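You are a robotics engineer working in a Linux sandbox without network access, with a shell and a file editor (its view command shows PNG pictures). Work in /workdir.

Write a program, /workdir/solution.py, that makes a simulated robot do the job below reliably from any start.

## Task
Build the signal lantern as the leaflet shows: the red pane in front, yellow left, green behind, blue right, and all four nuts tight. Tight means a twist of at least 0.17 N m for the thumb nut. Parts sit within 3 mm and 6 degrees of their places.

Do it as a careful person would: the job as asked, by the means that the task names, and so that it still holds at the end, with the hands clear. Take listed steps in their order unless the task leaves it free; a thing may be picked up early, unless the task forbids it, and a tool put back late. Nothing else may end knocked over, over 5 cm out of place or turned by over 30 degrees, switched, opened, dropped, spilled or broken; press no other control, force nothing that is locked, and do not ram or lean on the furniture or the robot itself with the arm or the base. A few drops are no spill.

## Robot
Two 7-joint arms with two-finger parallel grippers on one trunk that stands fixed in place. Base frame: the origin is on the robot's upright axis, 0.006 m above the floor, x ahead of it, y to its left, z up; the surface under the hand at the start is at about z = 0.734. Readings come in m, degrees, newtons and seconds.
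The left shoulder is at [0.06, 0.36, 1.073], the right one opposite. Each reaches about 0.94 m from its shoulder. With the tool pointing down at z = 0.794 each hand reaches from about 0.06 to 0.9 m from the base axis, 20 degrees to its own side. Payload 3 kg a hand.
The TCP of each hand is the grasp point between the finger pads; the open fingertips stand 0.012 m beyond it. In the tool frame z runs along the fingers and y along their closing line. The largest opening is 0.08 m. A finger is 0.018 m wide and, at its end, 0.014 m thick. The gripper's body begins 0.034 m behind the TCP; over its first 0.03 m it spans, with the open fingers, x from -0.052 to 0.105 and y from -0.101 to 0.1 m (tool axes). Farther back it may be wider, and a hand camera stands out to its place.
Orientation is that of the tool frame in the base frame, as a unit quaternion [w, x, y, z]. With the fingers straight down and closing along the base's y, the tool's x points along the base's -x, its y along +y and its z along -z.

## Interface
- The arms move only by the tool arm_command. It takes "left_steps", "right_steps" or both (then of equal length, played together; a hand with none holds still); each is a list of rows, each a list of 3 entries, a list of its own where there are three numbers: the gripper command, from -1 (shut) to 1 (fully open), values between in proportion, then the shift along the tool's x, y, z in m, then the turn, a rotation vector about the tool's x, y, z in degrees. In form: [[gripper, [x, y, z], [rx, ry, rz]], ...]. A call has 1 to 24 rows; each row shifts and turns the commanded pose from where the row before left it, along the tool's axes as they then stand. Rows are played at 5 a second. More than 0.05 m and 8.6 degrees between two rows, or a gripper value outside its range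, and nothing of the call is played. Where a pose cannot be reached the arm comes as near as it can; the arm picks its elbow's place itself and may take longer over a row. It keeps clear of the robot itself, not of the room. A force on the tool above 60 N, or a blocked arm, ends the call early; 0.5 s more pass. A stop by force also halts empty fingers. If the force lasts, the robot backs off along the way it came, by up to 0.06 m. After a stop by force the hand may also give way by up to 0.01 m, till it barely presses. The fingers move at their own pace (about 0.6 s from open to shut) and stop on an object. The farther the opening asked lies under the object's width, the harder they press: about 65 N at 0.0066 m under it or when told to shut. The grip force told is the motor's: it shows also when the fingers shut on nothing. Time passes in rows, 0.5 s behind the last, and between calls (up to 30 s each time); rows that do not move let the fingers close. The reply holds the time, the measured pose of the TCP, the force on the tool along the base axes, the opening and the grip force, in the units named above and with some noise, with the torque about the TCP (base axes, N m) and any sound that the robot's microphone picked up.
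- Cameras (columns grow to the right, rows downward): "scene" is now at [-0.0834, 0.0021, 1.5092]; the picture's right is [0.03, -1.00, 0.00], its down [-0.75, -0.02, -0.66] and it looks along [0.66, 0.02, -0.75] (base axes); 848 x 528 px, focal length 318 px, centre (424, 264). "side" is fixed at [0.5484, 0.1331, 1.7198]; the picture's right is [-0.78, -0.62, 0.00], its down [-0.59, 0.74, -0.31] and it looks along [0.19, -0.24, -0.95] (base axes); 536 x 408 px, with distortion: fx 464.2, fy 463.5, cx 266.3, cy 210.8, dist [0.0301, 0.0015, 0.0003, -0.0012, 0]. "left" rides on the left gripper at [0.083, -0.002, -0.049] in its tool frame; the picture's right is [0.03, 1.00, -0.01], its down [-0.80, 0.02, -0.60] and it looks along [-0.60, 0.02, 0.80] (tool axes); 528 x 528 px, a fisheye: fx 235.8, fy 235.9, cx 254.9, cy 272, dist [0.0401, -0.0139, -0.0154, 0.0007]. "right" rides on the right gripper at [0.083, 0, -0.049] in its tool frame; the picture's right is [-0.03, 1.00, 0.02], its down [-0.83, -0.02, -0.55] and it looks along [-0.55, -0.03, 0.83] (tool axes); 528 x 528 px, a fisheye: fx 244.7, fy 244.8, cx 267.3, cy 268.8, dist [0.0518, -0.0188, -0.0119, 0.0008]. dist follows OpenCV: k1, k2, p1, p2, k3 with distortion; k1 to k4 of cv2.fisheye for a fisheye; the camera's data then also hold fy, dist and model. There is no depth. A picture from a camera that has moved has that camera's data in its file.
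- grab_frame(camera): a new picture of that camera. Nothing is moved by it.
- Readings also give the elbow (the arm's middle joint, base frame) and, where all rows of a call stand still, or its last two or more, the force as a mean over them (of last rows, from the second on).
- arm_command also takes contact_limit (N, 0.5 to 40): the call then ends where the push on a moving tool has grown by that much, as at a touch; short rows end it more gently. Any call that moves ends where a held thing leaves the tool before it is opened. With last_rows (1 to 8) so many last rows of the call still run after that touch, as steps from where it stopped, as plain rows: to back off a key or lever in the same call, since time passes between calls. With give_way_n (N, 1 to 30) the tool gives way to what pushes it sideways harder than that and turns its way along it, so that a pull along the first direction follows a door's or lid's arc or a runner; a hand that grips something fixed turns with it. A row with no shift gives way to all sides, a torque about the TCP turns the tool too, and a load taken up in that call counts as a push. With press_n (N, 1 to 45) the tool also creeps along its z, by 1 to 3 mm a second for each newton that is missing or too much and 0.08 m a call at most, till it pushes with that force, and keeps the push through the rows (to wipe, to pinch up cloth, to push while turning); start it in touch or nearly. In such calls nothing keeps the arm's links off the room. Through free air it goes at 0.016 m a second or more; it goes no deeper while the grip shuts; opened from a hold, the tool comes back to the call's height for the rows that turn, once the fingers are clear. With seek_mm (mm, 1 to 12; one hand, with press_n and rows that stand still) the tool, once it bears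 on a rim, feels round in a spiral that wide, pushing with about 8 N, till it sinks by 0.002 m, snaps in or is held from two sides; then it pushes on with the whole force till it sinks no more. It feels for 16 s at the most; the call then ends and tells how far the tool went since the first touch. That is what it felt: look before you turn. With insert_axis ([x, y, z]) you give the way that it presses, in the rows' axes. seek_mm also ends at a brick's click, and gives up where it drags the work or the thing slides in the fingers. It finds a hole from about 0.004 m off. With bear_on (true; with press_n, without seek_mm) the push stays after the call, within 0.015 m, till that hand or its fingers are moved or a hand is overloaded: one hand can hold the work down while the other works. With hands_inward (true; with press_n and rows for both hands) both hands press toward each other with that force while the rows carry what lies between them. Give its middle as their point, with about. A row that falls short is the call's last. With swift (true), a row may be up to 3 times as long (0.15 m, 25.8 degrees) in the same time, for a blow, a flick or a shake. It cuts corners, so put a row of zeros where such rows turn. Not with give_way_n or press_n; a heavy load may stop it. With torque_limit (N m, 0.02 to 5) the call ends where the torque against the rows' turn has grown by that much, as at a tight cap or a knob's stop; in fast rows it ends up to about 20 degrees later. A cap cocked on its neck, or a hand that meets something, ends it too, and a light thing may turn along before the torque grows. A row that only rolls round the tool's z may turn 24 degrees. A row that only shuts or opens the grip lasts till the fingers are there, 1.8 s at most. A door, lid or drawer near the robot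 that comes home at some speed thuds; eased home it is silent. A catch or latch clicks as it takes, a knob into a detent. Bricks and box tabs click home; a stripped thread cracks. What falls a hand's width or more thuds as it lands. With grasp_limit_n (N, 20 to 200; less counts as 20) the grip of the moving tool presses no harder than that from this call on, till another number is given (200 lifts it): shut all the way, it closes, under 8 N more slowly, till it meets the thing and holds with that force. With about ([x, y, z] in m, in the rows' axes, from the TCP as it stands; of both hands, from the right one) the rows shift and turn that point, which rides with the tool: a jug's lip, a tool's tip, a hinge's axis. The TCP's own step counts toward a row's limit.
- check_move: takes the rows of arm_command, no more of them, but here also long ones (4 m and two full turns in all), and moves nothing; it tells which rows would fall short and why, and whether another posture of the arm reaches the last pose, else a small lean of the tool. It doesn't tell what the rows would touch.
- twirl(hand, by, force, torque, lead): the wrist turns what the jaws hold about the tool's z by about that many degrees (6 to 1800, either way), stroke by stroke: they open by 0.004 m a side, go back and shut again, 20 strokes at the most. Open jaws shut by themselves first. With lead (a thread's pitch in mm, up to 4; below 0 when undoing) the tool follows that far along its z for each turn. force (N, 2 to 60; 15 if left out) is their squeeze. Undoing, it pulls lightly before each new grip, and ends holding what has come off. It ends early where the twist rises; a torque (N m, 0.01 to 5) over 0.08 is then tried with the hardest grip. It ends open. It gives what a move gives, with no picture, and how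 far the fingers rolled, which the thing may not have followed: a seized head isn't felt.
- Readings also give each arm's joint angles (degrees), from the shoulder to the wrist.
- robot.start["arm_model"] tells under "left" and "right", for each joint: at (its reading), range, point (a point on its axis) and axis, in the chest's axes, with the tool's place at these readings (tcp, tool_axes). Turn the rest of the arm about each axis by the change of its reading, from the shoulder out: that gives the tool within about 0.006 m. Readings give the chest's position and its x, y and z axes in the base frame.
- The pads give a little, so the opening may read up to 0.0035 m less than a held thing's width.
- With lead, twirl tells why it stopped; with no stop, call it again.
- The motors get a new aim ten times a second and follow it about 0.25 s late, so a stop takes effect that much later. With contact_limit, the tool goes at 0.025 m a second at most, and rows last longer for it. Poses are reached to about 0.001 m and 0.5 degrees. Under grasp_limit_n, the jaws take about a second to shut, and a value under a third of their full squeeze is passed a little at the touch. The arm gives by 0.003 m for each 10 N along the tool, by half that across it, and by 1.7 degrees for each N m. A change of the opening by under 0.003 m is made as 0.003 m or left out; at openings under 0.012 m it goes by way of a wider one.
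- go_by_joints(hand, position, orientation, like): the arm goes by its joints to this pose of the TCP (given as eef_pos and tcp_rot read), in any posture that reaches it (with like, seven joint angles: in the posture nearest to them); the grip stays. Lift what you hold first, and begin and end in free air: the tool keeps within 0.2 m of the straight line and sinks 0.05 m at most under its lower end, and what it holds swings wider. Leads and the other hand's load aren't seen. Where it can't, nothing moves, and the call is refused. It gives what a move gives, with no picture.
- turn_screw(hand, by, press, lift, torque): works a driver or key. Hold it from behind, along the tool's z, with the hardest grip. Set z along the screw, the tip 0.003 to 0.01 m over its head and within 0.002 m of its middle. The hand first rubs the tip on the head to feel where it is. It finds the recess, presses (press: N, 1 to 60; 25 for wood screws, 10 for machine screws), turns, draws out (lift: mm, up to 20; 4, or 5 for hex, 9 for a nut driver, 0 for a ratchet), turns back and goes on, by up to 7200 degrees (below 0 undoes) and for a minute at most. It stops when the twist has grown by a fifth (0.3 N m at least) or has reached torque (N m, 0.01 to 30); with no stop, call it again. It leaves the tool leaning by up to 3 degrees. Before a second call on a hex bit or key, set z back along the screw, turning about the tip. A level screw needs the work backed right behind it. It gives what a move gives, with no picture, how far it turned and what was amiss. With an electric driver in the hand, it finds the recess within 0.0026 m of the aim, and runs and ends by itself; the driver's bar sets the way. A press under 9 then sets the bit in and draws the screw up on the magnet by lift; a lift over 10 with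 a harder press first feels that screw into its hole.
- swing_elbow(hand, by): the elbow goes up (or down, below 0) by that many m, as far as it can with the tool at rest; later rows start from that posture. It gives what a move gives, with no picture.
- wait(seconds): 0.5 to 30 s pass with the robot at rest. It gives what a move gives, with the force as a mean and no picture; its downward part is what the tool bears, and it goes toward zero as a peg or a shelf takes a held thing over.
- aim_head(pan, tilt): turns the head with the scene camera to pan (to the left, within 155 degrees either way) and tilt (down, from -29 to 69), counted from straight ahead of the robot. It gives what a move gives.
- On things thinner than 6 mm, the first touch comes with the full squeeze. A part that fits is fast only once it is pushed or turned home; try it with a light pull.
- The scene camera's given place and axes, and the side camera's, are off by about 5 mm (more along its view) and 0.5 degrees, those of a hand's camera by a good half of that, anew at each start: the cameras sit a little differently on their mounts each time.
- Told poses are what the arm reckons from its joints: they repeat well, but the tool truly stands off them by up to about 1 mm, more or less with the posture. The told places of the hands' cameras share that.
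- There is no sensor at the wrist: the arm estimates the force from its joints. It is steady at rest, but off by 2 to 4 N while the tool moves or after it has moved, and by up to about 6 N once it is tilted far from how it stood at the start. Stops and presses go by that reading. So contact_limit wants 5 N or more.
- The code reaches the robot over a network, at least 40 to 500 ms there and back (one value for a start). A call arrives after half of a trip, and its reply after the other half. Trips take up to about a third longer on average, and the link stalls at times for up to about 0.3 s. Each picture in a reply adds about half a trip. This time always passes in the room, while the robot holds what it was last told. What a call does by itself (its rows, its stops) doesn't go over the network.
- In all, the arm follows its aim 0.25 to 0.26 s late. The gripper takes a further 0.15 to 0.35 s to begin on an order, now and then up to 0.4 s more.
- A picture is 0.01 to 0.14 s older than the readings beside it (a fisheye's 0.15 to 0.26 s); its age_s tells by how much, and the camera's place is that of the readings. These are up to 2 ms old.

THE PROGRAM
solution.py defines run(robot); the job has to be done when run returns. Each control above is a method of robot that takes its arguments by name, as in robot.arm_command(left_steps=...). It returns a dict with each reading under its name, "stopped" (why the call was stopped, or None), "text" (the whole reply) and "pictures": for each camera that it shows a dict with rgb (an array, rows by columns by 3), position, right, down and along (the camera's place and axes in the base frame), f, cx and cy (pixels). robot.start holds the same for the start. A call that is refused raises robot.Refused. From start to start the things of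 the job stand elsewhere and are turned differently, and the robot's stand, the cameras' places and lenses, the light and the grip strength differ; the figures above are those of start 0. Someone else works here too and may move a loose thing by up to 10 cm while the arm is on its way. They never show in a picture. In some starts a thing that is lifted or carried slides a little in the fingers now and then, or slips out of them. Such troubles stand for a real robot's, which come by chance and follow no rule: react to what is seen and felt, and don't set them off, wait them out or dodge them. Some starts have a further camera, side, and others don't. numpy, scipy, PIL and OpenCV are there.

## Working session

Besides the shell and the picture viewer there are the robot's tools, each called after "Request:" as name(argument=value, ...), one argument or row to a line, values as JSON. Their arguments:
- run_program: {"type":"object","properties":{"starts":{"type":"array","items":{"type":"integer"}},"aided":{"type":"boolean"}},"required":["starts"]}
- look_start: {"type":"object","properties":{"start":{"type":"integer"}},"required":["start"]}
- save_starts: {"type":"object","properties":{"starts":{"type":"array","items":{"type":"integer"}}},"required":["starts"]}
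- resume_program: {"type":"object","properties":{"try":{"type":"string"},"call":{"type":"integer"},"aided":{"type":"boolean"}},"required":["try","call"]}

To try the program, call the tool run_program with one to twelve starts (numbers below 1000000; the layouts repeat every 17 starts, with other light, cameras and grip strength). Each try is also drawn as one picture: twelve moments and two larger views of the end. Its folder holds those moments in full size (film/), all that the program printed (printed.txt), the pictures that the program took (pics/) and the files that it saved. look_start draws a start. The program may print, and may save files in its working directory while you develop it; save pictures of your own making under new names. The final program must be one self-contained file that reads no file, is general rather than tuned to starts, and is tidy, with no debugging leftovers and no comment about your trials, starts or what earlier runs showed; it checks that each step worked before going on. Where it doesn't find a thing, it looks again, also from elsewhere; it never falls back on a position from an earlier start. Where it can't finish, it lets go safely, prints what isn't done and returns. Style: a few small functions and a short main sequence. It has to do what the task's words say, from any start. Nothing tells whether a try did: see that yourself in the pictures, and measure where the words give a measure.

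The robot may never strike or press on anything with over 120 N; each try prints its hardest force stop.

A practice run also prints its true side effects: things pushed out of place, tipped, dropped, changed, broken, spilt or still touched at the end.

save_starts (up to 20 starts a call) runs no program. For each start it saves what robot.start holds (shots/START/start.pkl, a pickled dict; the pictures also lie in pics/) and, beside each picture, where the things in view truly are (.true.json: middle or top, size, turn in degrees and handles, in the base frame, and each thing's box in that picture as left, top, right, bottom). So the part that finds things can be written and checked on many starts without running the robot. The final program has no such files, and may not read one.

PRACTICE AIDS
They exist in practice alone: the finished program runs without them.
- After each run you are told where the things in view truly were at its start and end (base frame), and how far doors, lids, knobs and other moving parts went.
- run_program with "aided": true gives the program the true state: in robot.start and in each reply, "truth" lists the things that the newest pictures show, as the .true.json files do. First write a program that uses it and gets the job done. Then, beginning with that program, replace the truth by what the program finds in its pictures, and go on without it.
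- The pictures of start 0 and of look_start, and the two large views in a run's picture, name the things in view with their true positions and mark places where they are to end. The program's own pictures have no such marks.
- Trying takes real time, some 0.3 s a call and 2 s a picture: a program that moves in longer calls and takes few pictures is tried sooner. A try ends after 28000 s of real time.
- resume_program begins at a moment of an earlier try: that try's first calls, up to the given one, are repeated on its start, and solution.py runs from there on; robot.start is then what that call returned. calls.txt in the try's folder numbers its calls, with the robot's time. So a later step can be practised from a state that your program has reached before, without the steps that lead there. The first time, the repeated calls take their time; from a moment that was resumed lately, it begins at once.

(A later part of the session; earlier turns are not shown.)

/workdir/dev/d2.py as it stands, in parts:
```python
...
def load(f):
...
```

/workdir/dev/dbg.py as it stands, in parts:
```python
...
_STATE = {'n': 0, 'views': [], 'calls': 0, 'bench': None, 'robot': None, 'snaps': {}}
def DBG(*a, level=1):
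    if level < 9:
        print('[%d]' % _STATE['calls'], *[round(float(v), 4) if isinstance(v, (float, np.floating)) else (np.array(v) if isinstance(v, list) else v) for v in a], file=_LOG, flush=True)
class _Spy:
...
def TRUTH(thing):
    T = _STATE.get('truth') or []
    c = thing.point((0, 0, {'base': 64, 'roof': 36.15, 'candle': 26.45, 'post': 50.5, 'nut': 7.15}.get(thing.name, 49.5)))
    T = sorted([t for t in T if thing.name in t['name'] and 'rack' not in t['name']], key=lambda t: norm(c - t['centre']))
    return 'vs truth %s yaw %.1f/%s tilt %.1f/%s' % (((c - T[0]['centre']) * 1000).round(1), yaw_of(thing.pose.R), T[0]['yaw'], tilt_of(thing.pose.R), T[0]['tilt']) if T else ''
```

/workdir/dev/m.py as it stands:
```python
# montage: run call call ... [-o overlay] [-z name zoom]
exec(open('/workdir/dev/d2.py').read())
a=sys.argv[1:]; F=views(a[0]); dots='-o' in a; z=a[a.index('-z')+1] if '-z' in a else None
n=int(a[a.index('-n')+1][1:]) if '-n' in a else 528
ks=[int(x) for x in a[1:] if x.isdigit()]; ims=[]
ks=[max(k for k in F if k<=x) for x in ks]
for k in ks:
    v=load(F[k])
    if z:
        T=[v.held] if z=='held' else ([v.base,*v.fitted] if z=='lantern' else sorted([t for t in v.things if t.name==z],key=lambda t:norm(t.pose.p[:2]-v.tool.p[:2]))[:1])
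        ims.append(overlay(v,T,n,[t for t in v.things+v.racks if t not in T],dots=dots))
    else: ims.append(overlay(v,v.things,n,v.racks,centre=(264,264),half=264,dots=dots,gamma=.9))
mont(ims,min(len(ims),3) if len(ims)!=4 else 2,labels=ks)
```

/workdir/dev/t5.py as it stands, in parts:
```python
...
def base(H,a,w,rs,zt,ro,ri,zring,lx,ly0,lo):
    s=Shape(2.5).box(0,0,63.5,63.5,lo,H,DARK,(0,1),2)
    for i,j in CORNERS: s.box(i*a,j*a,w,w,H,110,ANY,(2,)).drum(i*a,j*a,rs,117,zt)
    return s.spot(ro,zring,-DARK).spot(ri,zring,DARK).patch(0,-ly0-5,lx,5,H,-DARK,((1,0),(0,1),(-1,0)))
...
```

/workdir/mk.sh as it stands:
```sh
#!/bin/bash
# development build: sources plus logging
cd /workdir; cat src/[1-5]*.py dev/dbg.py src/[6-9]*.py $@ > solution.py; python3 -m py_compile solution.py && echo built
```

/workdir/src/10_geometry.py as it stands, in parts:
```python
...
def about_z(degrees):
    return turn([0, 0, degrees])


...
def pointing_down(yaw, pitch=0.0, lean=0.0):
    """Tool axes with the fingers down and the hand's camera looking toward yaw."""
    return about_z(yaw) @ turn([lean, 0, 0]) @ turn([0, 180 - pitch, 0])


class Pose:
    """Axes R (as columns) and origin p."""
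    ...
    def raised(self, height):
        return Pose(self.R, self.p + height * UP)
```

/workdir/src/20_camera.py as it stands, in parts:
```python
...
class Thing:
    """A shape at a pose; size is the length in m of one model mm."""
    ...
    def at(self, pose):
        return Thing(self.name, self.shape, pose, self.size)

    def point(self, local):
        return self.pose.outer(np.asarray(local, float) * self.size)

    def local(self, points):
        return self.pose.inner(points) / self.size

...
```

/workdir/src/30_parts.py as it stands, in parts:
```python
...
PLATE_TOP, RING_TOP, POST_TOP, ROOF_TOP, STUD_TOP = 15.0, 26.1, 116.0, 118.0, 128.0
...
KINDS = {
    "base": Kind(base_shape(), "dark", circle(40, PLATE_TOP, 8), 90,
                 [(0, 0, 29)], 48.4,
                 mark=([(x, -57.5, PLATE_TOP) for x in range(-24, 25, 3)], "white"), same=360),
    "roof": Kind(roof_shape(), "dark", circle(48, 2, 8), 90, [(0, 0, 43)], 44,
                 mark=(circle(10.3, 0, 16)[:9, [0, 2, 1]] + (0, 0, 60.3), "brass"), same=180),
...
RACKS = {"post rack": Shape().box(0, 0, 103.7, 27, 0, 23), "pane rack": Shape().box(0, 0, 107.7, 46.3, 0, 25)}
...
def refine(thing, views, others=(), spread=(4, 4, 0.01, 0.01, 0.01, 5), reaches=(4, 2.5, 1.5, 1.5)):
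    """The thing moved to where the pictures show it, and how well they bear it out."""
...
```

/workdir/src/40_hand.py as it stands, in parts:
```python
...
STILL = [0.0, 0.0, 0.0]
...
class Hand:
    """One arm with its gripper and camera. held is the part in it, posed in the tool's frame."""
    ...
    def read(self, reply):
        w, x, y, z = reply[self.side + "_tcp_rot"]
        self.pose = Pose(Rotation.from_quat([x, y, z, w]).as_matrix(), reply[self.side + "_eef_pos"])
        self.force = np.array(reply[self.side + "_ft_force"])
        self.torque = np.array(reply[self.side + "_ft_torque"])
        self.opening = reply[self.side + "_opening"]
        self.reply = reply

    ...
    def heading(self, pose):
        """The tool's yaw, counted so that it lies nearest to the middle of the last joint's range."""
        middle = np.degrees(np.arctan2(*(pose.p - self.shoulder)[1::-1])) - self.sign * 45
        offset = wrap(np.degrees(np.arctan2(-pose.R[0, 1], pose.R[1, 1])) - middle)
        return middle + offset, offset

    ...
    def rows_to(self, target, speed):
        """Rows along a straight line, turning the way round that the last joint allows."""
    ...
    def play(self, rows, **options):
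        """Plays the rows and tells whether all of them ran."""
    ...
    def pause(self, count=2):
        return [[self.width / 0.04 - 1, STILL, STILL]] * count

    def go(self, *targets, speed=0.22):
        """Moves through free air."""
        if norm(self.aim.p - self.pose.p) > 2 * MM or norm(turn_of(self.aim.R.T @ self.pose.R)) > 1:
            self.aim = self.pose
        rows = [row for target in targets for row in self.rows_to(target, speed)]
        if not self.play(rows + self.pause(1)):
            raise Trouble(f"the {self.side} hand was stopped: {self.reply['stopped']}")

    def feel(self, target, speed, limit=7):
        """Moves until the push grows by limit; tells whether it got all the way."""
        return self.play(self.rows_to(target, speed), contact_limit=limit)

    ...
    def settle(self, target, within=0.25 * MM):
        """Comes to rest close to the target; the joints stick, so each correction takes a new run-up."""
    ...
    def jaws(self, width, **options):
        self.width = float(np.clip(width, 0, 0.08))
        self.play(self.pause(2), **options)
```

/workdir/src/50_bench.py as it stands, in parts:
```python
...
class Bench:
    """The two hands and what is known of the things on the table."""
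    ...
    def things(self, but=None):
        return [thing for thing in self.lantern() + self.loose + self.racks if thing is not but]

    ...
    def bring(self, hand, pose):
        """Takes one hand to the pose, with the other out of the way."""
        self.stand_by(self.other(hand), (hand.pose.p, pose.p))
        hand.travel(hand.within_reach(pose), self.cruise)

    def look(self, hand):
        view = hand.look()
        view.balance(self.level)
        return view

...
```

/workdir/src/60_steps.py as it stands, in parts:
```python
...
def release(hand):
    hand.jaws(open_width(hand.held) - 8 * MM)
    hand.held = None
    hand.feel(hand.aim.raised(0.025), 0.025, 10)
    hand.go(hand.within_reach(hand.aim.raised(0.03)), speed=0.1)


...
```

```bash
cd /workdir; grep -v "    \. \|cand\|play" runs/010_start9/log.txt | cut -c1-200 | sed 's/vs truth//g' | awk 'NR<=22 || (NR>=72 && NR<=100)'; echo; tail -32 runs/010_start9/log.txt | cut -c1-230| sed 's/vs truth//g'
```

```text
[10] calib [ -5.865  -5.468 -17.177  -0.167   0.055  -0.592  -1.352  -1.868   0.106  -0.138   0.083   1.084   1.646   1.875  -0.196   0.014   0.077] [542.146  40.085 744.668] 134.008 [0.84 0.84] vs tr
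[19] calib [ -6.777  -4.995 -18.921  -0.276   0.059  -0.047  -1.795  -1.746   0.116  -0.135   0.181   0.768   1.221   2.096  -0.066  -0.036   0.177] [541.234  40.558 742.924] 134.5182 [0.84 0.84 0.86 
[28] calib [ -6.756  -4.943 -19.12   -0.33    0.061   0.978  -1.71   -2.687   0.014  -0.258   0.187   0.919   1.203   1.917  -0.067  -0.085   0.204] [541.255  40.61  742.725] 134.7033 [0.83 0.79 0.85 
[28] faced 1.0  [0.3 0.6 0.6] yaw -112.2/-112.0 tilt 0.0/0
[28] table [[1.1, -0.6], [1.1, 0.56], [1.09, 0.69], [1.08, 0.74], [1.08, 0.75], [1.06, 0.75], [0.5, 0.71], [0.38, 0.7], [0.31, 0.69], [0.26, 0.59], [0.25, 0.56], [0.23, 0.48], [0.23, 0.45], [0.23, 0.3
[28] room [0.541 0.041 0.743] [0.066 0.066] [0.098 0.098] [0.017 0.017]
[56] sight [ 0.06 -0.18 -0.23  0.15  0.27 -0.04 -0.19 -0.13  0.01 -0.08  0.   -0.73  0.78] [0.85 0.92 0.85 0.82]
[56]      base  [0.1 0.5 0.6] yaw -112.3/-112.0 tilt 0.0/0 | held  [-0.3  0.3  1.1] yaw -22.0/-31.0 tilt 0.3/1
[59] sight [ 0.48 -0.01  0.71  0.17 -0.88 -0.02  0.05 -0.08 -0.2  -0.03  0.02 -0.65  0.57] [0.91 1.   0.86 0.75]
[59]      base  [0.1 0.4 0.4] yaw -112.3/-112.0 tilt 0.0/0 | held  [-0.3  0.2  0.6] yaw -22.0/-31.0 tilt 0.9/1
[61] settled [-0.15  -0.047  0.544] [-0.2 -2.6 -0.5]
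[69] sight [ 0.    0.    0.    0.    0.    0.   -0.06  0.11  0.19  0.05 -0.02 -0.62  0.55] [0.87 0.84]
[69]      base  [0.1 0.5 0.6] yaw -112.3/-112.0 tilt 0.0/0 | held None
[69] fitted  [ 0.1 -0.5  0.7] yaw -22.3/-31.0 tilt 0.0/0
[69] take post left -19 0.0 0.0334
[72] spot post 0.9339 [-0.184  1.159 -0.   ]  [0.3 0.9 0.7] yaw 12.3/-78.0 tilt 0.0/0
[85] held post [-1.016  0.142  1.164  0.279  0.654  0.019] 0.9669  [0.4 0.6 0.3] yaw 12.2/-78.0 tilt 0.8/0
[89] sight [ 0.29 -0.12 -0.47  0.01 -0.66  0.08  0.14  0.34 -0.18  0.03 -0.17  1.05  0.04] [0.95 0.83 0.87 0.88]
[89]      base  [0.2 0.8 0.4] yaw -112.3/-112.0 tilt 0.0/0 | held  [ 0.1  0.4 -0.1] yaw -22.4/-113.0 tilt 0.7/1
[92] sight [ 0.05  0.37  0.08 -0.07 -0.07  0.15  0.18 -0.02 -0.1  -0.01  0.01  1.12 -0.06] [0.95 0.82 0.91 0.87]
[92]      base  [0.4 0.8 0.3] yaw -112.3/-112.0 tilt 0.0/0 | held  [ 0.6  0.9 -0.1] yaw -22.6/-113.0 tilt 0.2/0
[99] settled [-0.172  0.166  0.187] [-0.2  1.9 -0.7]
[245] sight [ 0.    0.    0.    0.    0.    0.   -0.04  0.08 -0.24 -0.   -0.15 -0.5   0.52] [0.59 0.86 0.96 0.53 0.92 0.52 0.99 0.65 0.84 0.73]
[245]      base  [0.1 0.7 0.2] yaw -112.1/-112.0 tilt 0.0/0 | held None
[245] fitted  [-1.6 -0.  -0.2] yaw 157.9/158.0 tilt 0.0/0
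[245] take green right 39 0.0 0.1082
[247] spot green 0.9424 [ 0.488  0.419 -0.   ]  [-0.1  0.1  0.6] yaw 93.4/93.0 tilt 0.0/0
[254] held green [-1.694  0.207  0.636 -0.58  -3.549 -0.171] 0.6174  [-1.   4.   0.2] yaw 93.5/93.0 tilt 3.6/0
[258] sight [ 1.68 -0.26 -0.12  0.15  2.93 -0.17  0.    0.22 -0.04  0.12 -0.05 -0.29  0.47] [0.48 0.93 0.88 0.83 0.85 0.55 0.87 0.52 0.79 0.7  0.69 0.57]
[258]      base  [0.1 0.9 0.2] yaw -112.0/-112.0 tilt 0.0/0 | held  [-0.1  1.1  0.6] yaw 68.1/68.0 tilt 2.9/3
[261] sight [ 0.29 -0.25  0.18  0.15  0.39 -0.1   0.36 -0.17  0.18 -0.04  0.29 -0.38  0.61] [0.49 0.96 0.78 0.89 0.9  0.54 0.86 0.53 0.86 0.69 0.58 0.57]
[261]      base  [0.5 0.7 0.4] yaw -112.1/-112.0 tilt 0.0/0 | held  [-0.4  0.2  0. ] yaw 68.3/68.0 tilt 0.3/1
[268] settled [-0.475  0.284  0.274] [ 1.5 -1.2 -0.1]
[272] lowered green [ 0.025 -0.016  0.422]
[277] sight [ 0.    0.    0.    0.    0.    0.   -0.23  0.    0.   -0.04 -0.02 -0.39  0.6 ] [0.65 0.8  0.91 0.53 0.74 0.63 0.92 0.7  0.42 0.71]
[277]      base  [0.3 0.7 0.4] yaw -112.1/-112.0 tilt 0.0/0 | held None
[277] fitted  [-0.4  0.5 -0.1] yaw 67.9/67.0 tilt 0.0/0
[277] take red right 39 0.0 0.047
[279] spot red 0.8844 [ 0.178 -0.31  -0.   ]  [ 0.1 -1.   0.6] yaw 93.3/93.0 tilt 0.0/0
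[288] held red [ 2.924  0.041  0.281  0.569  3.276 -0.202] 0.8968  [ 0.8 -5.9  0.3] yaw 93.5/93.0 tilt 3.3/0
[292] sight [-2.77  0.29  0.19 -0.52 -3.12  0.15  0.03 -0.07 -0.16 -0.04  0.03 -0.37  0.65] [0.74 0.99 0.95 0.84 0.86 0.52 0.83 0.56 0.5  0.66 0.83 0.72]
[292]      base  [0.3 0.6 0.2] yaw -112.2/-112.0 tilt 0.0/0 | held  [-0.5 -0.3 -0.2] yaw 68.1/68.0 tilt 3.3/3
[295] sight [-0.58 -0.37  0.09  0.1  -0.01  0.11  0.23 -0.01 -0.06 -0.01  0.17 -0.27  0.51] [0.85 0.96 0.96 0.83 0.83 0.61 0.86 0.58 0.22 0.69 0.82 0.73]
[295]      base  [0.5 0.6 0.1] yaw -112.2/-112.0 tilt 0.0/0 | held  [ 0.4 -0.3 -0.1] yaw 68.1/68.0 tilt 0.3/0
[302] settled [ 0.064 -0.709  0.457] [ 0.5 -0.4 -2.3]
[306] lowered red [0.864 0.191 0.405]
[311] sight [ 0.    0.    0.    0.    0.    0.    0.03  0.01  0.12 -0.04  0.06 -0.32  0.64] [0.75 0.83 0.81 0.44 0.91 0.56 0.56 0.56 0.41 0.75]
[311]      base  [0.6 0.6 0.3] yaw -112.2/-112.0 tilt 0.0/0 | held None
[311] fitted  [-0.7 -0.1 -0.2] yaw 67.8/68.0 tilt 0.0/0
[311] take blue right 30 0.0 0.0257
[313] spot blue 0.9218 [ 0.237 -0.688 -0.   ]  [ 0.4 -0.7  0.6] yaw 93.5/93.0 tilt 0.0/0

[362]      base  [0.1 0.9 0.3] yaw -112.2/-112.0 tilt 0.0/0 | held  [-0.3 -0.5  0.5] yaw 68.1/68.0 tilt 0.4/1
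[365] sight [ 0.17  0.14 -0.    0.06 -0.03 -0.01 -0.07 -0.11 -0.07  0.03 -0.34 -0.3   0.61] [0.92 0.57 0.69 0.83 0.96 0.36 0.82 0.   0.   0.51 0.   0.72]
[365]      base  [0.1 0.8 0.2] yaw -112.2/-112.0 tilt 0.0/0 | held  [-0.2  0.3  0.4] yaw 68.1/68.0 tilt 0.5/1
[372] settled [0.001 0.762 0.44 ] [ 1.7 -2.  -3.9]
[373]    . arm_command right {'contact_limit': 7} p [541.7  41.1 919.9] F [-1.1  0.  -2.1] T [-0.11 -0.23  0.1 ] w 0.0457 38.4 
[374]    . arm_command right {'contact_limit': 10} p [541.4  41.2 914.4] F [-1.  -1.1 -3.6] T [-0.1  -0.16  0.08] w 0.0457 38.9 
[375]    . arm_command right {'contact_limit': 7} p [541.9  41.3 912.4] F [-0.6 -2.5 -3.5] T [ 0.   -0.1   0.05] w 0.0457 38.9 stopped in row 7 (right hand): TOUCH
[375] lowered roof [0.601 0.262 1.19 ]
[377]    . arm_command right {'contact_limit': 10} p [541.6  41.4 937.4] F [ 2.2 -2.9 -0.7] T [ 0.12  0.29 -0.01] w 0.0547 0.0 
[380] sight [ 0.    0.    0.    0.    0.    0.    0.78  0.82  1.04 -0.13  0.51 -0.26  0.84] [0.88 0.87 0.56 0.39 0.88 0.   0.   0.58 0.   0.84 0.93 0.81]
[380]      base  [0.9 1.6 1.2] yaw -112.3/-112.0 tilt 0.0/0 | held None
[380]      play post 0.45 [ 47.923 -47.925  14.961] 0.2732
[380]      play post 0.87 [48.495 48.554 14.986] 0.2532
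[380]      play post 0.58 [-47.918 -48.408  15.034] 1.0231
[380]      play post 0.84 [-48.241  48.537  14.975] 0.2478
[380]      play roof 0.89 [ -0.064  -0.006 116.029] 0.0232
[380] fitted  [-0.1  0.7  0.8] yaw 67.7/68.0 tilt 0.0/0
[380] take nut left -1 0.0 0.2802
[383] spot nut 0.9105 [-0.377  0.224 -0.   ]  [-0.2  0.6  0.3] yaw 0.0/-60.0 tilt 0.0/0
[388]    . arm_command left {'contact_limit': 7} p [572.7 372.  758.3] F [-1.   1.6 -1. ] T [-0.15  0.09  0.13] w 0.04 0.1 
[389]    . arm_command left {'grasp_limit_n': 40} p [572.7 372.  758.4] F [-1.2  1.2 -1. ] T [-0.13  0.09  0.14] w 0.0238 34.1 
[391]    . arm_command left {'contact_limit': 35} p [572.8 371.9 786.4] F [ 0.4  0.8 -1.8] T [-0.07  0.13 -0.17] w 0.0238 34.1 
[392] held nut [ 1.739  0.323 -0.428 -0.142 -2.752 -0.087] 0.945  [-0.9  1.7  0.8] yaw 0.1/-60.0 tilt 2.8/0
[396] sight [-0.62  0.09  0.27 -0.04 -0.27  0.06  0.23 -0.29 -0.17  0.06  0.44  0.85  0.52] [0.94 0.58 0.33 0.96 0.   0.96 0.   0.62 0.   0.   0.   0.64 1.   0.91]
[396]      base  [1.1 1.3 1.1] yaw -112.2/-112.0 tilt 0.0/0 | held  [0.7 1.1 1.1] yaw -52.7/-113.0 tilt 0.5/3
[399] sight [-0.34 -0.06  0.2   0.08  0.05  0.01 -0.06  0.08 -0.03 -0.06  0.29  0.88  0.5 ] [0.89 0.72 0.23 0.97 0.   0.96 0.   0.62 0.   0.   0.   0.63 1.   0.81]
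[399]      base  [1.  1.4 1. ] yaw -112.3/-112.0 tilt 0.0/0 | held  [-0.2  0.9 -0. ] yaw -52.7/-113.0 tilt 0.2/3
[406] settled [-0.042  0.371  0.065] [ 0.4  2.3 -1.7]
[407]    . arm_command left {'contact_limit': 7} p [569.5 -25.5 889.5] F [-0.3  0.3 -0.2] T [-0.04  0.17  0.06] w 0.0238 33.7 stopped in row 8 (left hand): TOUCH
[407] lowered nut [-0.242  0.171  5.493]
[409] sight [ 0.38 -0.03 -0.22  0.08 -1.77  0.04  0.09  0.3   0.12  0.06  0.32  0.85  0.37] [0.8  0.7  0.5  0.87 0.   0.98 0.   0.61 0.   0.   0.   0.63 1.   0.82]
[409]      base  [1.1 0.7 1.2] yaw -112.2/-112.0 tilt 0.0/0 | held  [0.6 1.  0.6] yaw -52.4/-113.0 tilt 2.0/0
```

```bash
cd /workdir && tail -22 runs/010_start13/log.txt | cut -c1-200; grep "lowered" runs/010_start9/log.txt; ls runs/010_start9/v*.pkl | tail -9
```

```text
[28] cand candle 0.96 [0.847 0.083 0.737] 0 vs truth [-0.8  1.1 -0.4] yaw 0.0/-170.0 tilt 0.0/0
[28] cand candle 0.56 [ 0.906 -0.053  0.737] 0 vs truth [  58.5 -135.1   -0.4] yaw 0.0/-170.0 tilt 0.0/0
[28] cand candle 0.5 [ 0.898 -0.28   0.737] 0 vs truth [  49.7 -362.2   -0.4] yaw 0.0/-170.0 tilt 0.0/0
[28] cand candle 0.48 [ 0.891 -0.42   0.737] 0 vs truth [  43.2 -502.1   -0.4] yaw 0.0/-170.0 tilt 0.0/0
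[28] cand candle 0.48 [ 0.891 -0.388  0.737] 0 vs truth [  43.4 -470.    -0.4] yaw 0.0/-170.0 tilt 0.0/0
[28] cand candle 0.48 [ 0.892 -0.388  0.737] 0 vs truth [  43.6 -470.2   -0.4] yaw 0.0/-170.0 tilt 0.0/0
[28] cand nut 0.85 [0.579 0.2   0.737] 0 vs truth [-1.4  1.1  0. ] yaw 0.0/-130.0 tilt 0.0/0
[28] cand nut 0.84 [0.581 0.05  0.737] 0 vs truth [-0.8  0.4  0. ] yaw 0.0/-89.0 tilt 0.0/0
[28] cand nut 0.84 [0.488 0.019 0.737] 0 vs truth [0.  1.9 0. ] yaw -0.0/-113.0 tilt 0.0/0
[28] cand nut 0.8 [0.482 0.11  0.737] 0 vs truth [-1.3  1.   0. ] yaw -0.0/-75.0 tilt 0.0/0
[28] cand nut 0.46 [0.842 0.556 0.737] 0 vs truth [262.1 356.7   0. ] yaw 0.0/-130.0 tilt 0.0/0
[28] room [ 0.61  -0.05   0.737] [0.068 0.022] [-0.129  0.041] [126.389   4.426]
[28] take base right 30 0.0 0.0478
[31] spot base 0.9216 [-0.035 -0.05   0.001] vs truth [-0.9  0.1 -0.3] yaw -86.4/-86.0 tilt 0.0/0
[37]    . arm_command right {'contact_limit': 7} p [ 772.4 -117.1  767.5] F [ 0.4 -0.5  0.4] T [0.1  0.12 0.23] w 0.0678 0.1 
[38]    . arm_command right {'grasp_limit_n': 200} p [ 772.5 -117.   767.6] F [ 2.7 -0.9  1. ] T [0.07 0.79 0.25] w 0.0512 56.2 
[40]    . arm_command right {'contact_limit': 35} p [ 771.8 -117.7  795.4] F [  0.5  -0.3 -15.9] T [ 0.09  0.04 -0.03] w 0.0512 56.2 
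[41] held base [-0.336 -0.252 -0.227 -0.023 -0.121 -0.081] 0.8645 vs truth [-0.3  0.6 -0.1] yaw -86.3/-86.0 tilt 0.3/0
[44] held base [ 0.278 -0.159 -0.234  0.024 -0.023  0.029] 0.8242 vs truth [-0.2  0.5  0.5] yaw -86.5/-86.0 tilt 0.3/0
[46]    . arm_command right {'contact_limit': 17} p [611.1 -48.8 767.2] F [ 0.5 -1.1 -1.1] T [-0.06 -0.34 -0.15] w 0.0512 55.5 
[48]    . arm_command right {'contact_limit': 10} p [610.3 -49.  786. ] F [ 1.1 -0.8 -0.9] T [ 0.17  0.17 -0.03] w 0.0602 0.0 
[52] spot base 0.9035 [-0.057 -0.104 -0.   ] vs truth [-1.1 -0.1 -0.3] yaw -86.4/-86.0 tilt 0.0/0
[64] lowered candle [0.25  0.053 1.039]
[103] lowered post [ 0.228 -0.234  0.462]
[136] lowered post [ 0.503 -0.401  0.746]
[171] lowered post [ 0.124 -0.281  0.519]
[201] lowered post [ 0.822 -0.04   0.765]
[240] lowered yellow [ 1.456  0.17  -0.095]
[272] lowered green [ 0.025 -0.016  0.422]
[306] lowered red [0.864 0.191 0.405]
[340] lowered blue [ 0.432 -0.008  0.1  ]
[375] lowered roof [0.601 0.262 1.19 ]
[407] lowered nut [-0.242  0.171  5.493]
runs/010_start9/v0380.pkl
runs/010_start9/v0383.pkl
runs/010_start9/v0392.pkl
runs/010_start9/v0395.pkl
runs/010_start9/v0396.pkl
runs/010_start9/v0398.pkl
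runs/010_start9/v0399.pkl
runs/010_start9/v0408.pkl
runs/010_start9/v0409.pkl
```

```bash
cd /workdir && python3 dev/m.py 010_start9 260 261 398 399 408 409 && tail -3 runs/010_start9/calls.txt | cut -c1-200
```

```text
407 686.9 s arm_command
408 687.1 s grab_frame
409 687.4 s grab_frame
```

View /workdir/pics/a.png

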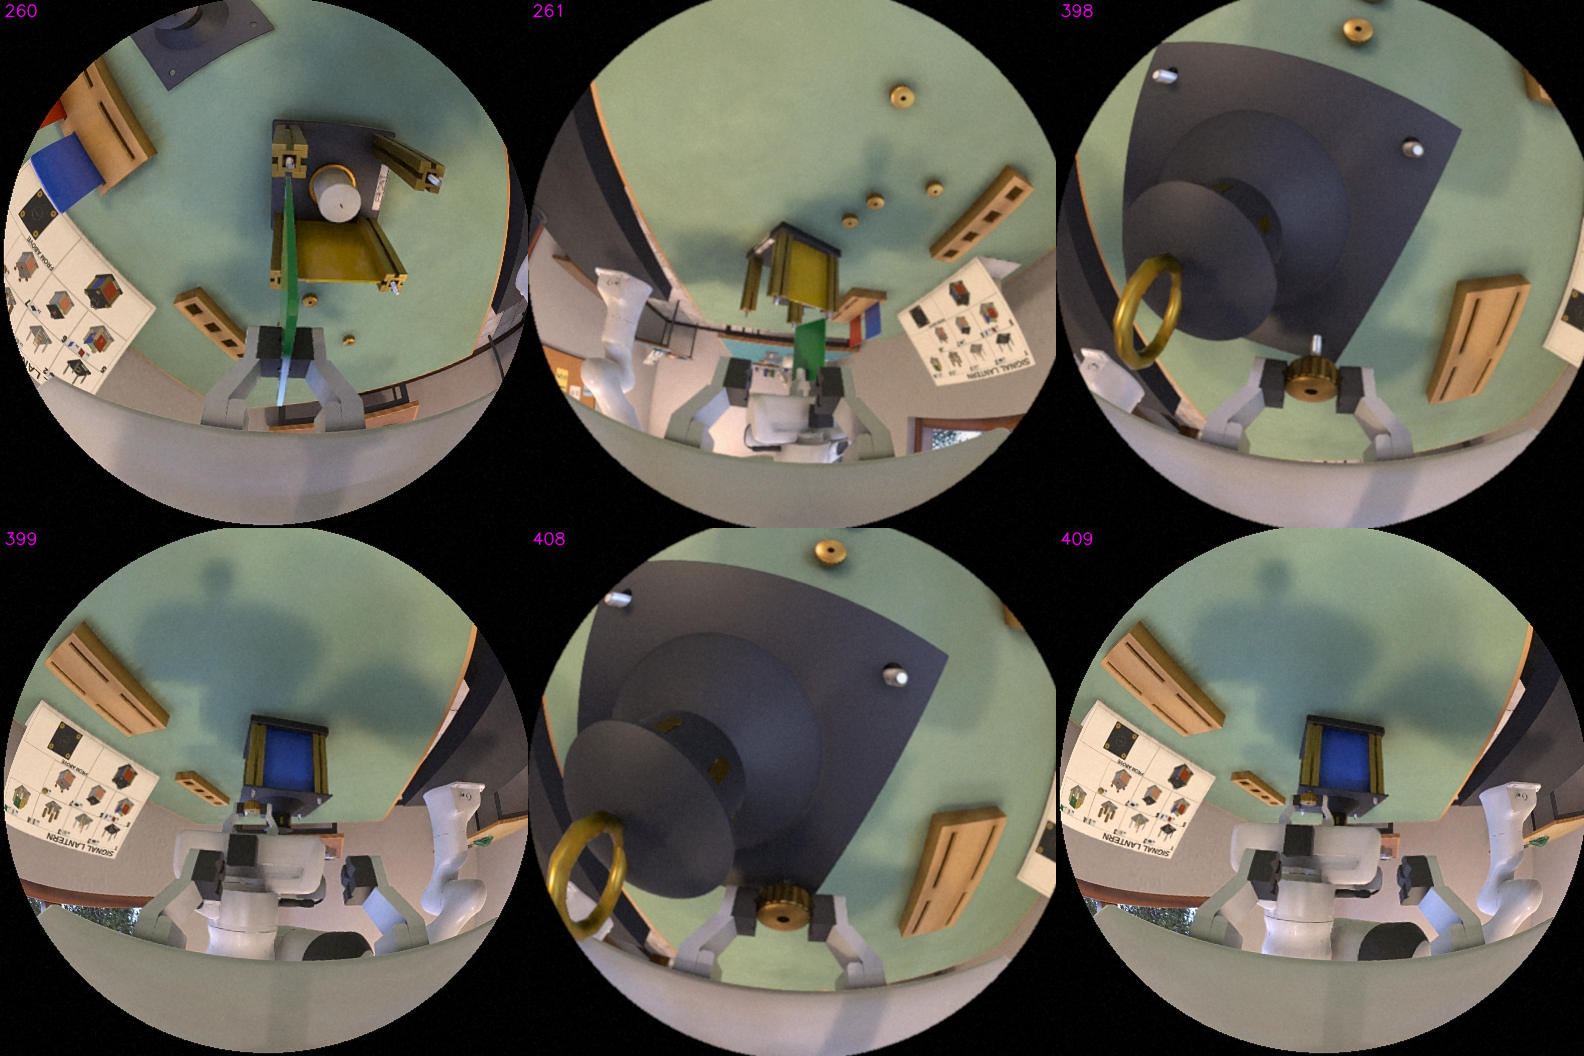

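```bash
cd /workdir && cat > dev/embed.py <<'EOF'
import sys,pickle,base64,glob
run,call=sys.argv[1],int(sys.argv[2])
f=max(f for f in glob.glob(f'/workdir/runs/{run}/v*.pkl') if int(f[-8:-4])<=call)
r=pickle.load(open(f,'rb'))
for k in ('pic','png','truth'): r.pop(k)
print('_REC=%r'%base64.b64encode(pickle.dumps(r)))
print('''
def RESTORE(robot):
    import base64
    r=pickle.loads(base64.b64decode(_REC)); s=r['size']; robot=_Spy(robot)
    mk=lambda n,p:Thing(n,KINDS[n].shape if n in KINDS else RACKS[n],Pose(*p),s)
    b=Bench.__new__(Bench); b.level,b.size=r['level'],s; b.base=r['base'] and mk('base',r['base'])
    b.loose,b.racks,b.fitted=([mk(*x) for x in r[k]] for k in ('loose','racks','fitted'))
    b.rim=np.array([[-1,0,.3],[1,0,-1.1],[0,1,-.6],[0,-1,-.6]]); b.hands=[]
    b.__dict__.update(r.get('more',{}))
    now=robot.wait(seconds=0.5)
    for side,h in zip(('left','right'),r['hands']):
        H=Hand.__new__(Hand); H.robot,H.side,H.sign=robot,side,1 if side=='left' else -1
        H.shoulder=np.array([.06,.36*H.sign,1.073]); H.read(now); H.aim=H.pose; H.width=h['width']
        H.camera_error=Pose(*h['error']); H.camera=h['camera']; H.held=h['held'] and mk(*h['held']); b.hands.append(H)
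    _STATE['bench']=b
    return b
''')
EOF
cat > rs.sh <<'EOF'
#!/bin/bash
cd /workdir; python3 dev/embed.py $1 $2 > /tmp/embed.py; ./mk.sh /tmp/embed.py $3
EOF
chmod +x rs.sh; cat > dev/e1.py <<'EOF'
def run(robot):
    bench=RESTORE(robot); L,R=bench.hands; robot=L.robot
    nut=L.load(); release(L)
    d=bench.base.pose.p-nut.pose.p; yaw=np.degrees(np.arctan2(d[1],d[0]))
    tool=Pose(pointing_down(yaw),nut.point((0,0,15)))
    bench.bring(R,tool.raised(0.1))
    def tw(**k):
        r=robot.twirl(hand='right',**k); R.read(r); R.aim=R.pose
        DBG('t',r['t'],'heading',R.heading(R.pose),r['right_joint angles'])
        bench.look(R); DBG([ (t['centre'],t['yaw'],t['tilt'],{k:v for k,v in t.items() if k not in('centre','yaw','tilt','name','size','box','foot_top_z')}) for t in _STATE['truth'] if 'nut' in t['name'] and t['centre'][2]>.8])
    DBG('heading',R.heading(R.pose),R.reply['right_joint angles'])
    R.jaws(.04)
    R.settle(Pose(pointing_down(yaw+30),tool.p).raised(.025)); R.feel(R.aim.raised(-.025),.02)
    DBG('heading',R.heading(R.pose),R.reply['t'])
    tw(by=30,force=15,lead=1.0)
    tw(by=60,force=15,lead=1.0)
    tw(by=180,force=15,lead=1.0)
    tw(by=720,force=15,lead=1.0)
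EOF
./rs.sh 010_start9 409 dev/e1.py; python3 -c "
import pickle; s=pickle.load(open('/workdir/shots/0/start.pkl','rb')); print(s['arm_model']['left']['range'], s['arm_model']['left']['point'][0])"
```

```text
built
[[-164.0, 164.0], [-99.0, 99.0], [-164.0, 164.0], [6.0, 174.0], [-164.0, 164.0], [-33.0, 179.0], [-209.0, 119.0]] [0.06, 0.36, 0.0]
```

Request:
resume_program(
  try="010_start9",
  call=409,
  aided=true,
)

```text
start 9: the program crashed; ended at 720 s after 17 calls; force stops 0; side effects: the hand isn't clear of lantern post0; picture: runs/011_start9/film.png
truly, at the start (base frame, m): lantern base middle [0.541, 0.04, 0.81], turned -112.0 degrees; lantern candle middle [0.732, 0.075, 0.77], turned -8.0 degrees; corner post middle [0.794, 0.342, 0.802], turned -78.0 degrees; corner post middle [0.8, 0.286, 0.802], turned -172.0 degrees; corner post middle [0.805, 0.23, 0.802], turned 96.0 degrees; corner post middle [0.81, 0.174, 0.802], turned -78.0 degrees; blue pane middle [0.803, -0.12, 0.801], turned 93.0 degrees; red pane middle [0.81, -0.238, 0.801], turned 93.0 degrees; green pane middle [0.749, -0.242, 0.801], turned 93.0 degrees; yellow pane middle [0.742, -0.124, 0.801], turned 93.0 degrees; lantern roof middle [0.611, -0.204, 0.78], turned 96.0 degrees; thumb nut middle [0.618, 0.224, 0.75], turned 40.0 degrees; thumb nut middle [0.602, 0.172, 0.75], turned -87.0 degrees; thumb nut middle [0.682, 0.279, 0.75], turned -2.0 degrees; thumb nut middle [0.573, 0.371, 0.75], turned -60.0 degrees; pane rack middle [0.776, -0.181, 0.755], turned -87.0 degrees
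truly, at the end (base frame, m): lantern base middle [0.541, 0.041, 0.81], turned -112.0 degrees; lantern candle middle [0.541, 0.041, 0.786], turned -31.0 degrees; corner post middle [0.57, -0.026, 0.812], turned -112.0 degrees; corner post middle [0.608, 0.069, 0.812], turned 159.0 degrees; corner post middle [0.513, 0.107, 0.812], turned 68.0 degrees; corner post middle [0.475, 0.013, 0.812], turned -112.0 degrees; blue pane middle [0.523, -0.006, 0.811], turned 158.0 degrees; red pane middle [0.495, 0.061, 0.811], turned 68.0 degrees; green pane middle [0.59, 0.022, 0.811], turned 68.0 degrees; yellow pane middle [0.562, 0.088, 0.811], turned 158.0 degrees; lantern roof middle [0.542, 0.042, 0.904], turned 68.0 degrees; thumb nut middle [0.618, 0.224, 0.75], turned 40.0 degrees; thumb nut middle [0.602, 0.172, 0.75], turned -87.0 degrees; thumb nut middle [0.682, 0.279, 0.75], turned -2.0 degrees; thumb nut middle [0.57, -0.026, 0.881], turned -142.0 degrees; pane rack middle [0.776, -0.181, 0.755], turned -87.0 degrees
Traceback (most recent call last):
  File "solution.py", line 1197, in run
    tw(by=30,force=15,lead=1.0)
    ~~^^^^^^^^^^^^^^^^^^^^^^^^^
  File "solution.py", line 1192, in tw
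    bench.look(R); DBG([ (t['centre'],t['yaw'],t['tilt'],{k:v for k,v in t.items() if k not in('centre','yaw','tilt','name','size','box','foot_top_z')}) for t in _STATE['truth'] if 'nut' in t['name'] and t['centre'][2]>.8])
                   ~~~^^^^^^^^^^^^^^^^^^^^^^^^^^^^^^^^^^^^^^^^^^^^^^^^^^^^^^^^^^^^^^^^^^^^^^^^^^^^^^^^^^^^^^^^^^^^^^^^^^^^^^^^^^^^^^^^^^^^^^^^^^^^^^^^^^^^^^^^^^^^^^^^^^^^^^^^^^^^^^^^^^^^^^^^^^^^^^^^^^^^^^^^^^^^^^^^^^^^^^^^^
  File "solution.py", line 844, in DBG
    print('[%d]' % _STATE['calls'], *[round(float(v), 4) if isinstance(v, (float, np.floating)) else (np.array(v) if isinstance(v, list) else v) for v in a], file=_LOG, flush=True)
                                                                                                      ~~~~~~~~^^^
ValueError: setting an array element with a sequence. The requested array has an inhomogeneous shape after 2 dimensions. The detected shape was (1, 4) + inhomogeneous part.
```

```bash
cd /workdir; cut -c1-400 runs/011_start9/log.txt; sed -i "s/DBG(\[ (t\['centre'\]/DBG(*[ (t['centre']/" dev/e1.py && ./rs.sh 010_start9 409 dev/e1.py
```

```text
[1]    . wait right {'seconds': 0.5} p [ 490.4 -238.2  994.2] F [-0.1 -1.1 -1. ] T [ 0.08 -0.04 -0.09] w 0.0547 0.1 
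[3]    . arm_command left {'contact_limit': 10} p [570.3 -24.6 915. ] F [ 0.4  0.6 -0.6] T [-0.02  0.15 -0.21] w 0.0319 0.1 
[6] heading (np.float64(112.42909110522382), np.float64(34.124514665106574)) [ -4.7  19.7  41.1 110.4 -15.6  55.3 -68.8]
[15]    . arm_command right {'contact_limit': 7} p [570.1 -25.8 889. ] F [ 0.1 -0.3 -0.7] T [-0.09  0.13 -0.02] w 0.0396 0.1 
[15] heading (np.float64(142.6588679578859), np.float64(64.42742788547244)) 712.5
[16]    . twirl right {'hand': 'right', 'by': 30, 'force': 15, 'lead': 1.0} p [569.7 -26.2 889. ] F [0.6 0.8 0.8] T [-0.15  0.11  0.  ] w 0.0362 0.1 fingers rolled: 30.0 | strokes: 1
[16] t 719.4 heading (np.float64(112.42909110522383), np.float64(34.20850095437723)) [ -0.4  29.3  35.4 113.2 -23.8  44.9 -63.6]
built
```

Request:
resume_program(
  try="010_start9",
  call=409,
  aided=true,
)

```text
start 9: the program ran to its end; ended at 841 s after 17 calls; force stops 0; side effects: lantern roof is still touched; picture: runs/012_start9/film.png
truly, at the start (base frame, m): lantern base middle [0.541, 0.04, 0.81], turned -112.0 degrees; lantern candle middle [0.732, 0.075, 0.77], turned -8.0 degrees; corner post middle [0.794, 0.342, 0.802], turned -78.0 degrees; corner post middle [0.8, 0.286, 0.802], turned -172.0 degrees; corner post middle [0.805, 0.23, 0.802], turned 96.0 degrees; corner post middle [0.81, 0.174, 0.802], turned -78.0 degrees; blue pane middle [0.803, -0.12, 0.801], turned 93.0 degrees; red pane middle [0.81, -0.238, 0.801], turned 93.0 degrees; green pane middle [0.749, -0.242, 0.801], turned 93.0 degrees; yellow pane middle [0.742, -0.124, 0.801], turned 93.0 degrees; lantern roof middle [0.611, -0.204, 0.78], turned 96.0 degrees; thumb nut middle [0.618, 0.224, 0.75], turned 40.0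 degrees; thumb nut middle [0.602, 0.172, 0.75], turned -87.0 degrees; thumb nut middle [0.682, 0.279, 0.75], turned -2.0 degrees; thumb nut middle [0.573, 0.371, 0.75], turned -60.0 degrees; pane rack middle [0.776, -0.181, 0.755], turned -87.0 degrees
truly, at the end (base frame, m): lantern base middle [0.572, 0.064, 0.81], turned -167.0 degrees; corner post middle [0.534, 0.003, 0.812], turned -167.0 degrees; corner post middle [0.633, 0.025, 0.812], turned 103.0 degrees; corner post middle [0.611, 0.125, 0.812], turned 14.0 degrees; corner post middle [0.511, 0.102, 0.812], turned -167.0 degrees; blue pane middle [0.522, 0.052, 0.811], turned 103.0 degrees; green pane middle [0.584, 0.014, 0.811], turned 13.0 degrees; lantern roof middle [0.573, 0.066, 0.904], turned 13.0 degrees; thumb nut middle [0.618, 0.224, 0.75], turned 40.0 degrees; thumb nut middle [0.602, 0.172, 0.75], turned -87.0 degrees; thumb nut middle [0.682, 0.279, 0.75], turned -2.0 degrees; thumb nut middle [0.534, 0.003, 0.88], turned 115.0 degrees; pane rack middle [0.776, -0.181, 0.755], turned -87.0 degrees; post rack middle [0.802, 0.258, 0.754], turned -84.0 degrees
```

```bash
cd /workdir; cut -c1-400 runs/012_start9/log.txt | tail -n +5
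```

```text
[9] heading (np.float64(142.65879839623076), np.float64(64.31809104975378)) 704.8
[10]    . twirl right {'hand': 'right', 'by': 30, 'force': 15, 'lead': 1.0} p [569.8 -25.9 890. ] F [-0.3 -2.4 -1.3] T [ 0.08 -0.07  0.03] w 0.0362 0.3 fingers rolled: 30.0 | strokes: 1
[10] t 711.6 heading (np.float64(112.42914408276914), np.float64(34.19011246435497)) [ -0.7  29.2  35.8 113.3 -23.9  44.8 -63.5]
[11] ([0.57, -0.026, 0.881], -142.0, 0, {})
[12]    . twirl right {'hand': 'right', 'by': 60, 'force': 15, 'lead': 1.0} p [569.6 -25.9 889.9] F [ 1.5 -0.5  0.1] T [-0.08  0.11 -0.03] w 0.0362 0.1 fingers rolled: 60.0 | strokes: 1
[12] t 719.2 heading (np.float64(52.36076671154555), np.float64(-25.888572741673215)) [ 11.5  25.9  22.7 114.  -14.5  42.7  -9.6]
[13] ([0.57, -0.026, 0.88], 158.0, 0, {})
[14]    . twirl right {'hand': 'right', 'by': 180, 'force': 15, 'lead': 1.0} p [567.5 -19.4 890.1] F [-0.6 -2.5 -0.7] T [ 0.04 -0.21 -0.09] w 0.0371 0.1 fingers rolled: 180.0 | strokes: 8
[14] t 767.4 heading (np.float64(19.5835719367237), np.float64(-59.2832937306153)) [ 19.5  24.9  15.  113.9  -9.8  41.9  20.9]
[15] ([0.569, -0.019, 0.88], -53.0, 0, {})
[16]    . twirl right {'hand': 'right', 'by': 720, 'force': 15, 'lead': 1.0} p [570.3 -16.5 906.2] F [ 0.2 -1.  -0.5] T [0.01 0.07 0.04] w 0.0799 0.0 stopped: the force on the tool changed by as much as was asked; the commanded pose is now the measured one | fingers rolled: 191.0 | strokes: 7
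[16] t 841.1 heading (np.float64(178.1696513603096), np.float64(99.22383540113321)) [  -5.    29.9   41.5  112.3  -26.1   46.6 -127.5]
[17] ([0.534, 0.003, 0.88], 115.0, 0, {})
```

```bash
cd /workdir && cat > dev/e1.py <<'EOF'
def run(robot):
    bench=RESTORE(robot); L,R=bench.hands; robot=L.robot
    nut=L.load(); release(L); nut=nut.at(Pose(None,nut.pose.p))
    d=bench.base.pose.p-nut.pose.p; yaw=np.degrees(np.arctan2(d[1],d[0]))
    def tool(a): return Pose(pointing_down(yaw+a),nut.point((0,0,15)))
    bench.bring(R,tool(45).raised(0.06))
    def see():
        nonlocal nut
        v=bench.look(R); nut,s=refine(nut,[v],bench.things(),(.02,.02,1,.01,.01,.01))
        DBG('t',R.reply['t'],'nut z',bench.base.local(nut.pose.p)[2]-ROOF_TOP,s,*[(t['centre'],t['yaw'],t['tilt']) for t in _STATE['truth'] if 'nut' in t['name'] and t['centre'][2]>.8])
    R.jaws(.034)
    R.settle(tool(45).raised(.025)); R.feel(R.aim.raised(-.025),.02)
    see()
    for k in range(40):
        R.width=0; rows=R.pause(1)+[[-1,STILL,[0,0,22.5]]]*4+R.pause(1)
        ok=R.play(rows,grasp_limit_n=20,torque_limit=0.3)
        if ok: R.aim=R.aim@Pose(about_z(90))
        R.width=.034; rows=R.pause(1)+R.rows_to(tool(45),.05)
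        R.play(rows); see()
        if not ok: break
    for k in range(2):
        r=robot.twirl(hand='right',by=60,force=15,torque=0.25,lead=0.8); R.read(r); R.aim=R.pose
        R.go(tool(45)); see()
EOF
./rs.sh 010_start9 409 dev/e1.py
```

```text
built
```

Request:
resume_program(
  try="010_start9",
  call=409,
  aided=true,
)

```text
start 9: the program ran to its end; ended at 884 s after 82 calls; force stops 0; side effects: the hand isn't clear of lantern post0; picture: runs/013_start9/film.png
truly, at the start (base frame, m): lantern base middle [0.541, 0.04, 0.81], turned -112.0 degrees; lantern candle middle [0.732, 0.075, 0.77], turned -8.0 degrees; corner post middle [0.794, 0.342, 0.802], turned -78.0 degrees; corner post middle [0.8, 0.286, 0.802], turned -172.0 degrees; corner post middle [0.805, 0.23, 0.802], turned 96.0 degrees; corner post middle [0.81, 0.174, 0.802], turned -78.0 degrees; blue pane middle [0.803, -0.12, 0.801], turned 93.0 degrees; red pane middle [0.81, -0.238, 0.801], turned 93.0 degrees; green pane middle [0.749, -0.242, 0.801], turned 93.0 degrees; yellow pane middle [0.742, -0.124, 0.801], turned 93.0 degrees; lantern roof middle [0.611, -0.204, 0.78], turned 96.0 degrees; thumb nut middle [0.618, 0.224, 0.75], turned 40.0 degrees; thumb nut middle [0.602, 0.172, 0.75], turned -87.0 degrees; thumb nut middle [0.682, 0.279, 0.75], turned -2.0 degrees; thumb nut middle [0.573, 0.371, 0.75], turned -60.0 degrees; pane rack middle [0.776, -0.181, 0.755], turned -87.0 degrees
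truly, at the end (base frame, m): lantern base middle [0.542, 0.041, 0.81], turned -112.0 degrees; corner post middle [0.571, -0.026, 0.812], turned -112.0 degrees; corner post middle [0.609, 0.069, 0.812], turned 159.0 degrees; corner post middle [0.513, 0.107, 0.812], turned 68.0 degrees; corner post middle [0.476, 0.013, 0.812], turned -112.0 degrees; blue pane middle [0.524, -0.006, 0.811], turned 158.0 degrees; red pane middle [0.496, 0.06, 0.811], turned 68.0 degrees; green pane middle [0.59, 0.022, 0.811], turned 68.0 degrees; lantern roof middle [0.542, 0.042, 0.904], turned 68.0 degrees; thumb nut middle [0.618, 0.224, 0.75], turned 40.0 degrees; thumb nut middle [0.602, 0.172, 0.75], turned -87.0 degrees; thumb nut middle [0.682, 0.279, 0.75], turned -2.0 degrees; thumb nut middle [0.57, -0.026, 0.876], turned 128.0 degrees; pane rack middle [0.776, -0.181, 0.755], turned -87.0 degrees; post rack middle [0.802, 0.258, 0.754], turned -84.0 degrees
```

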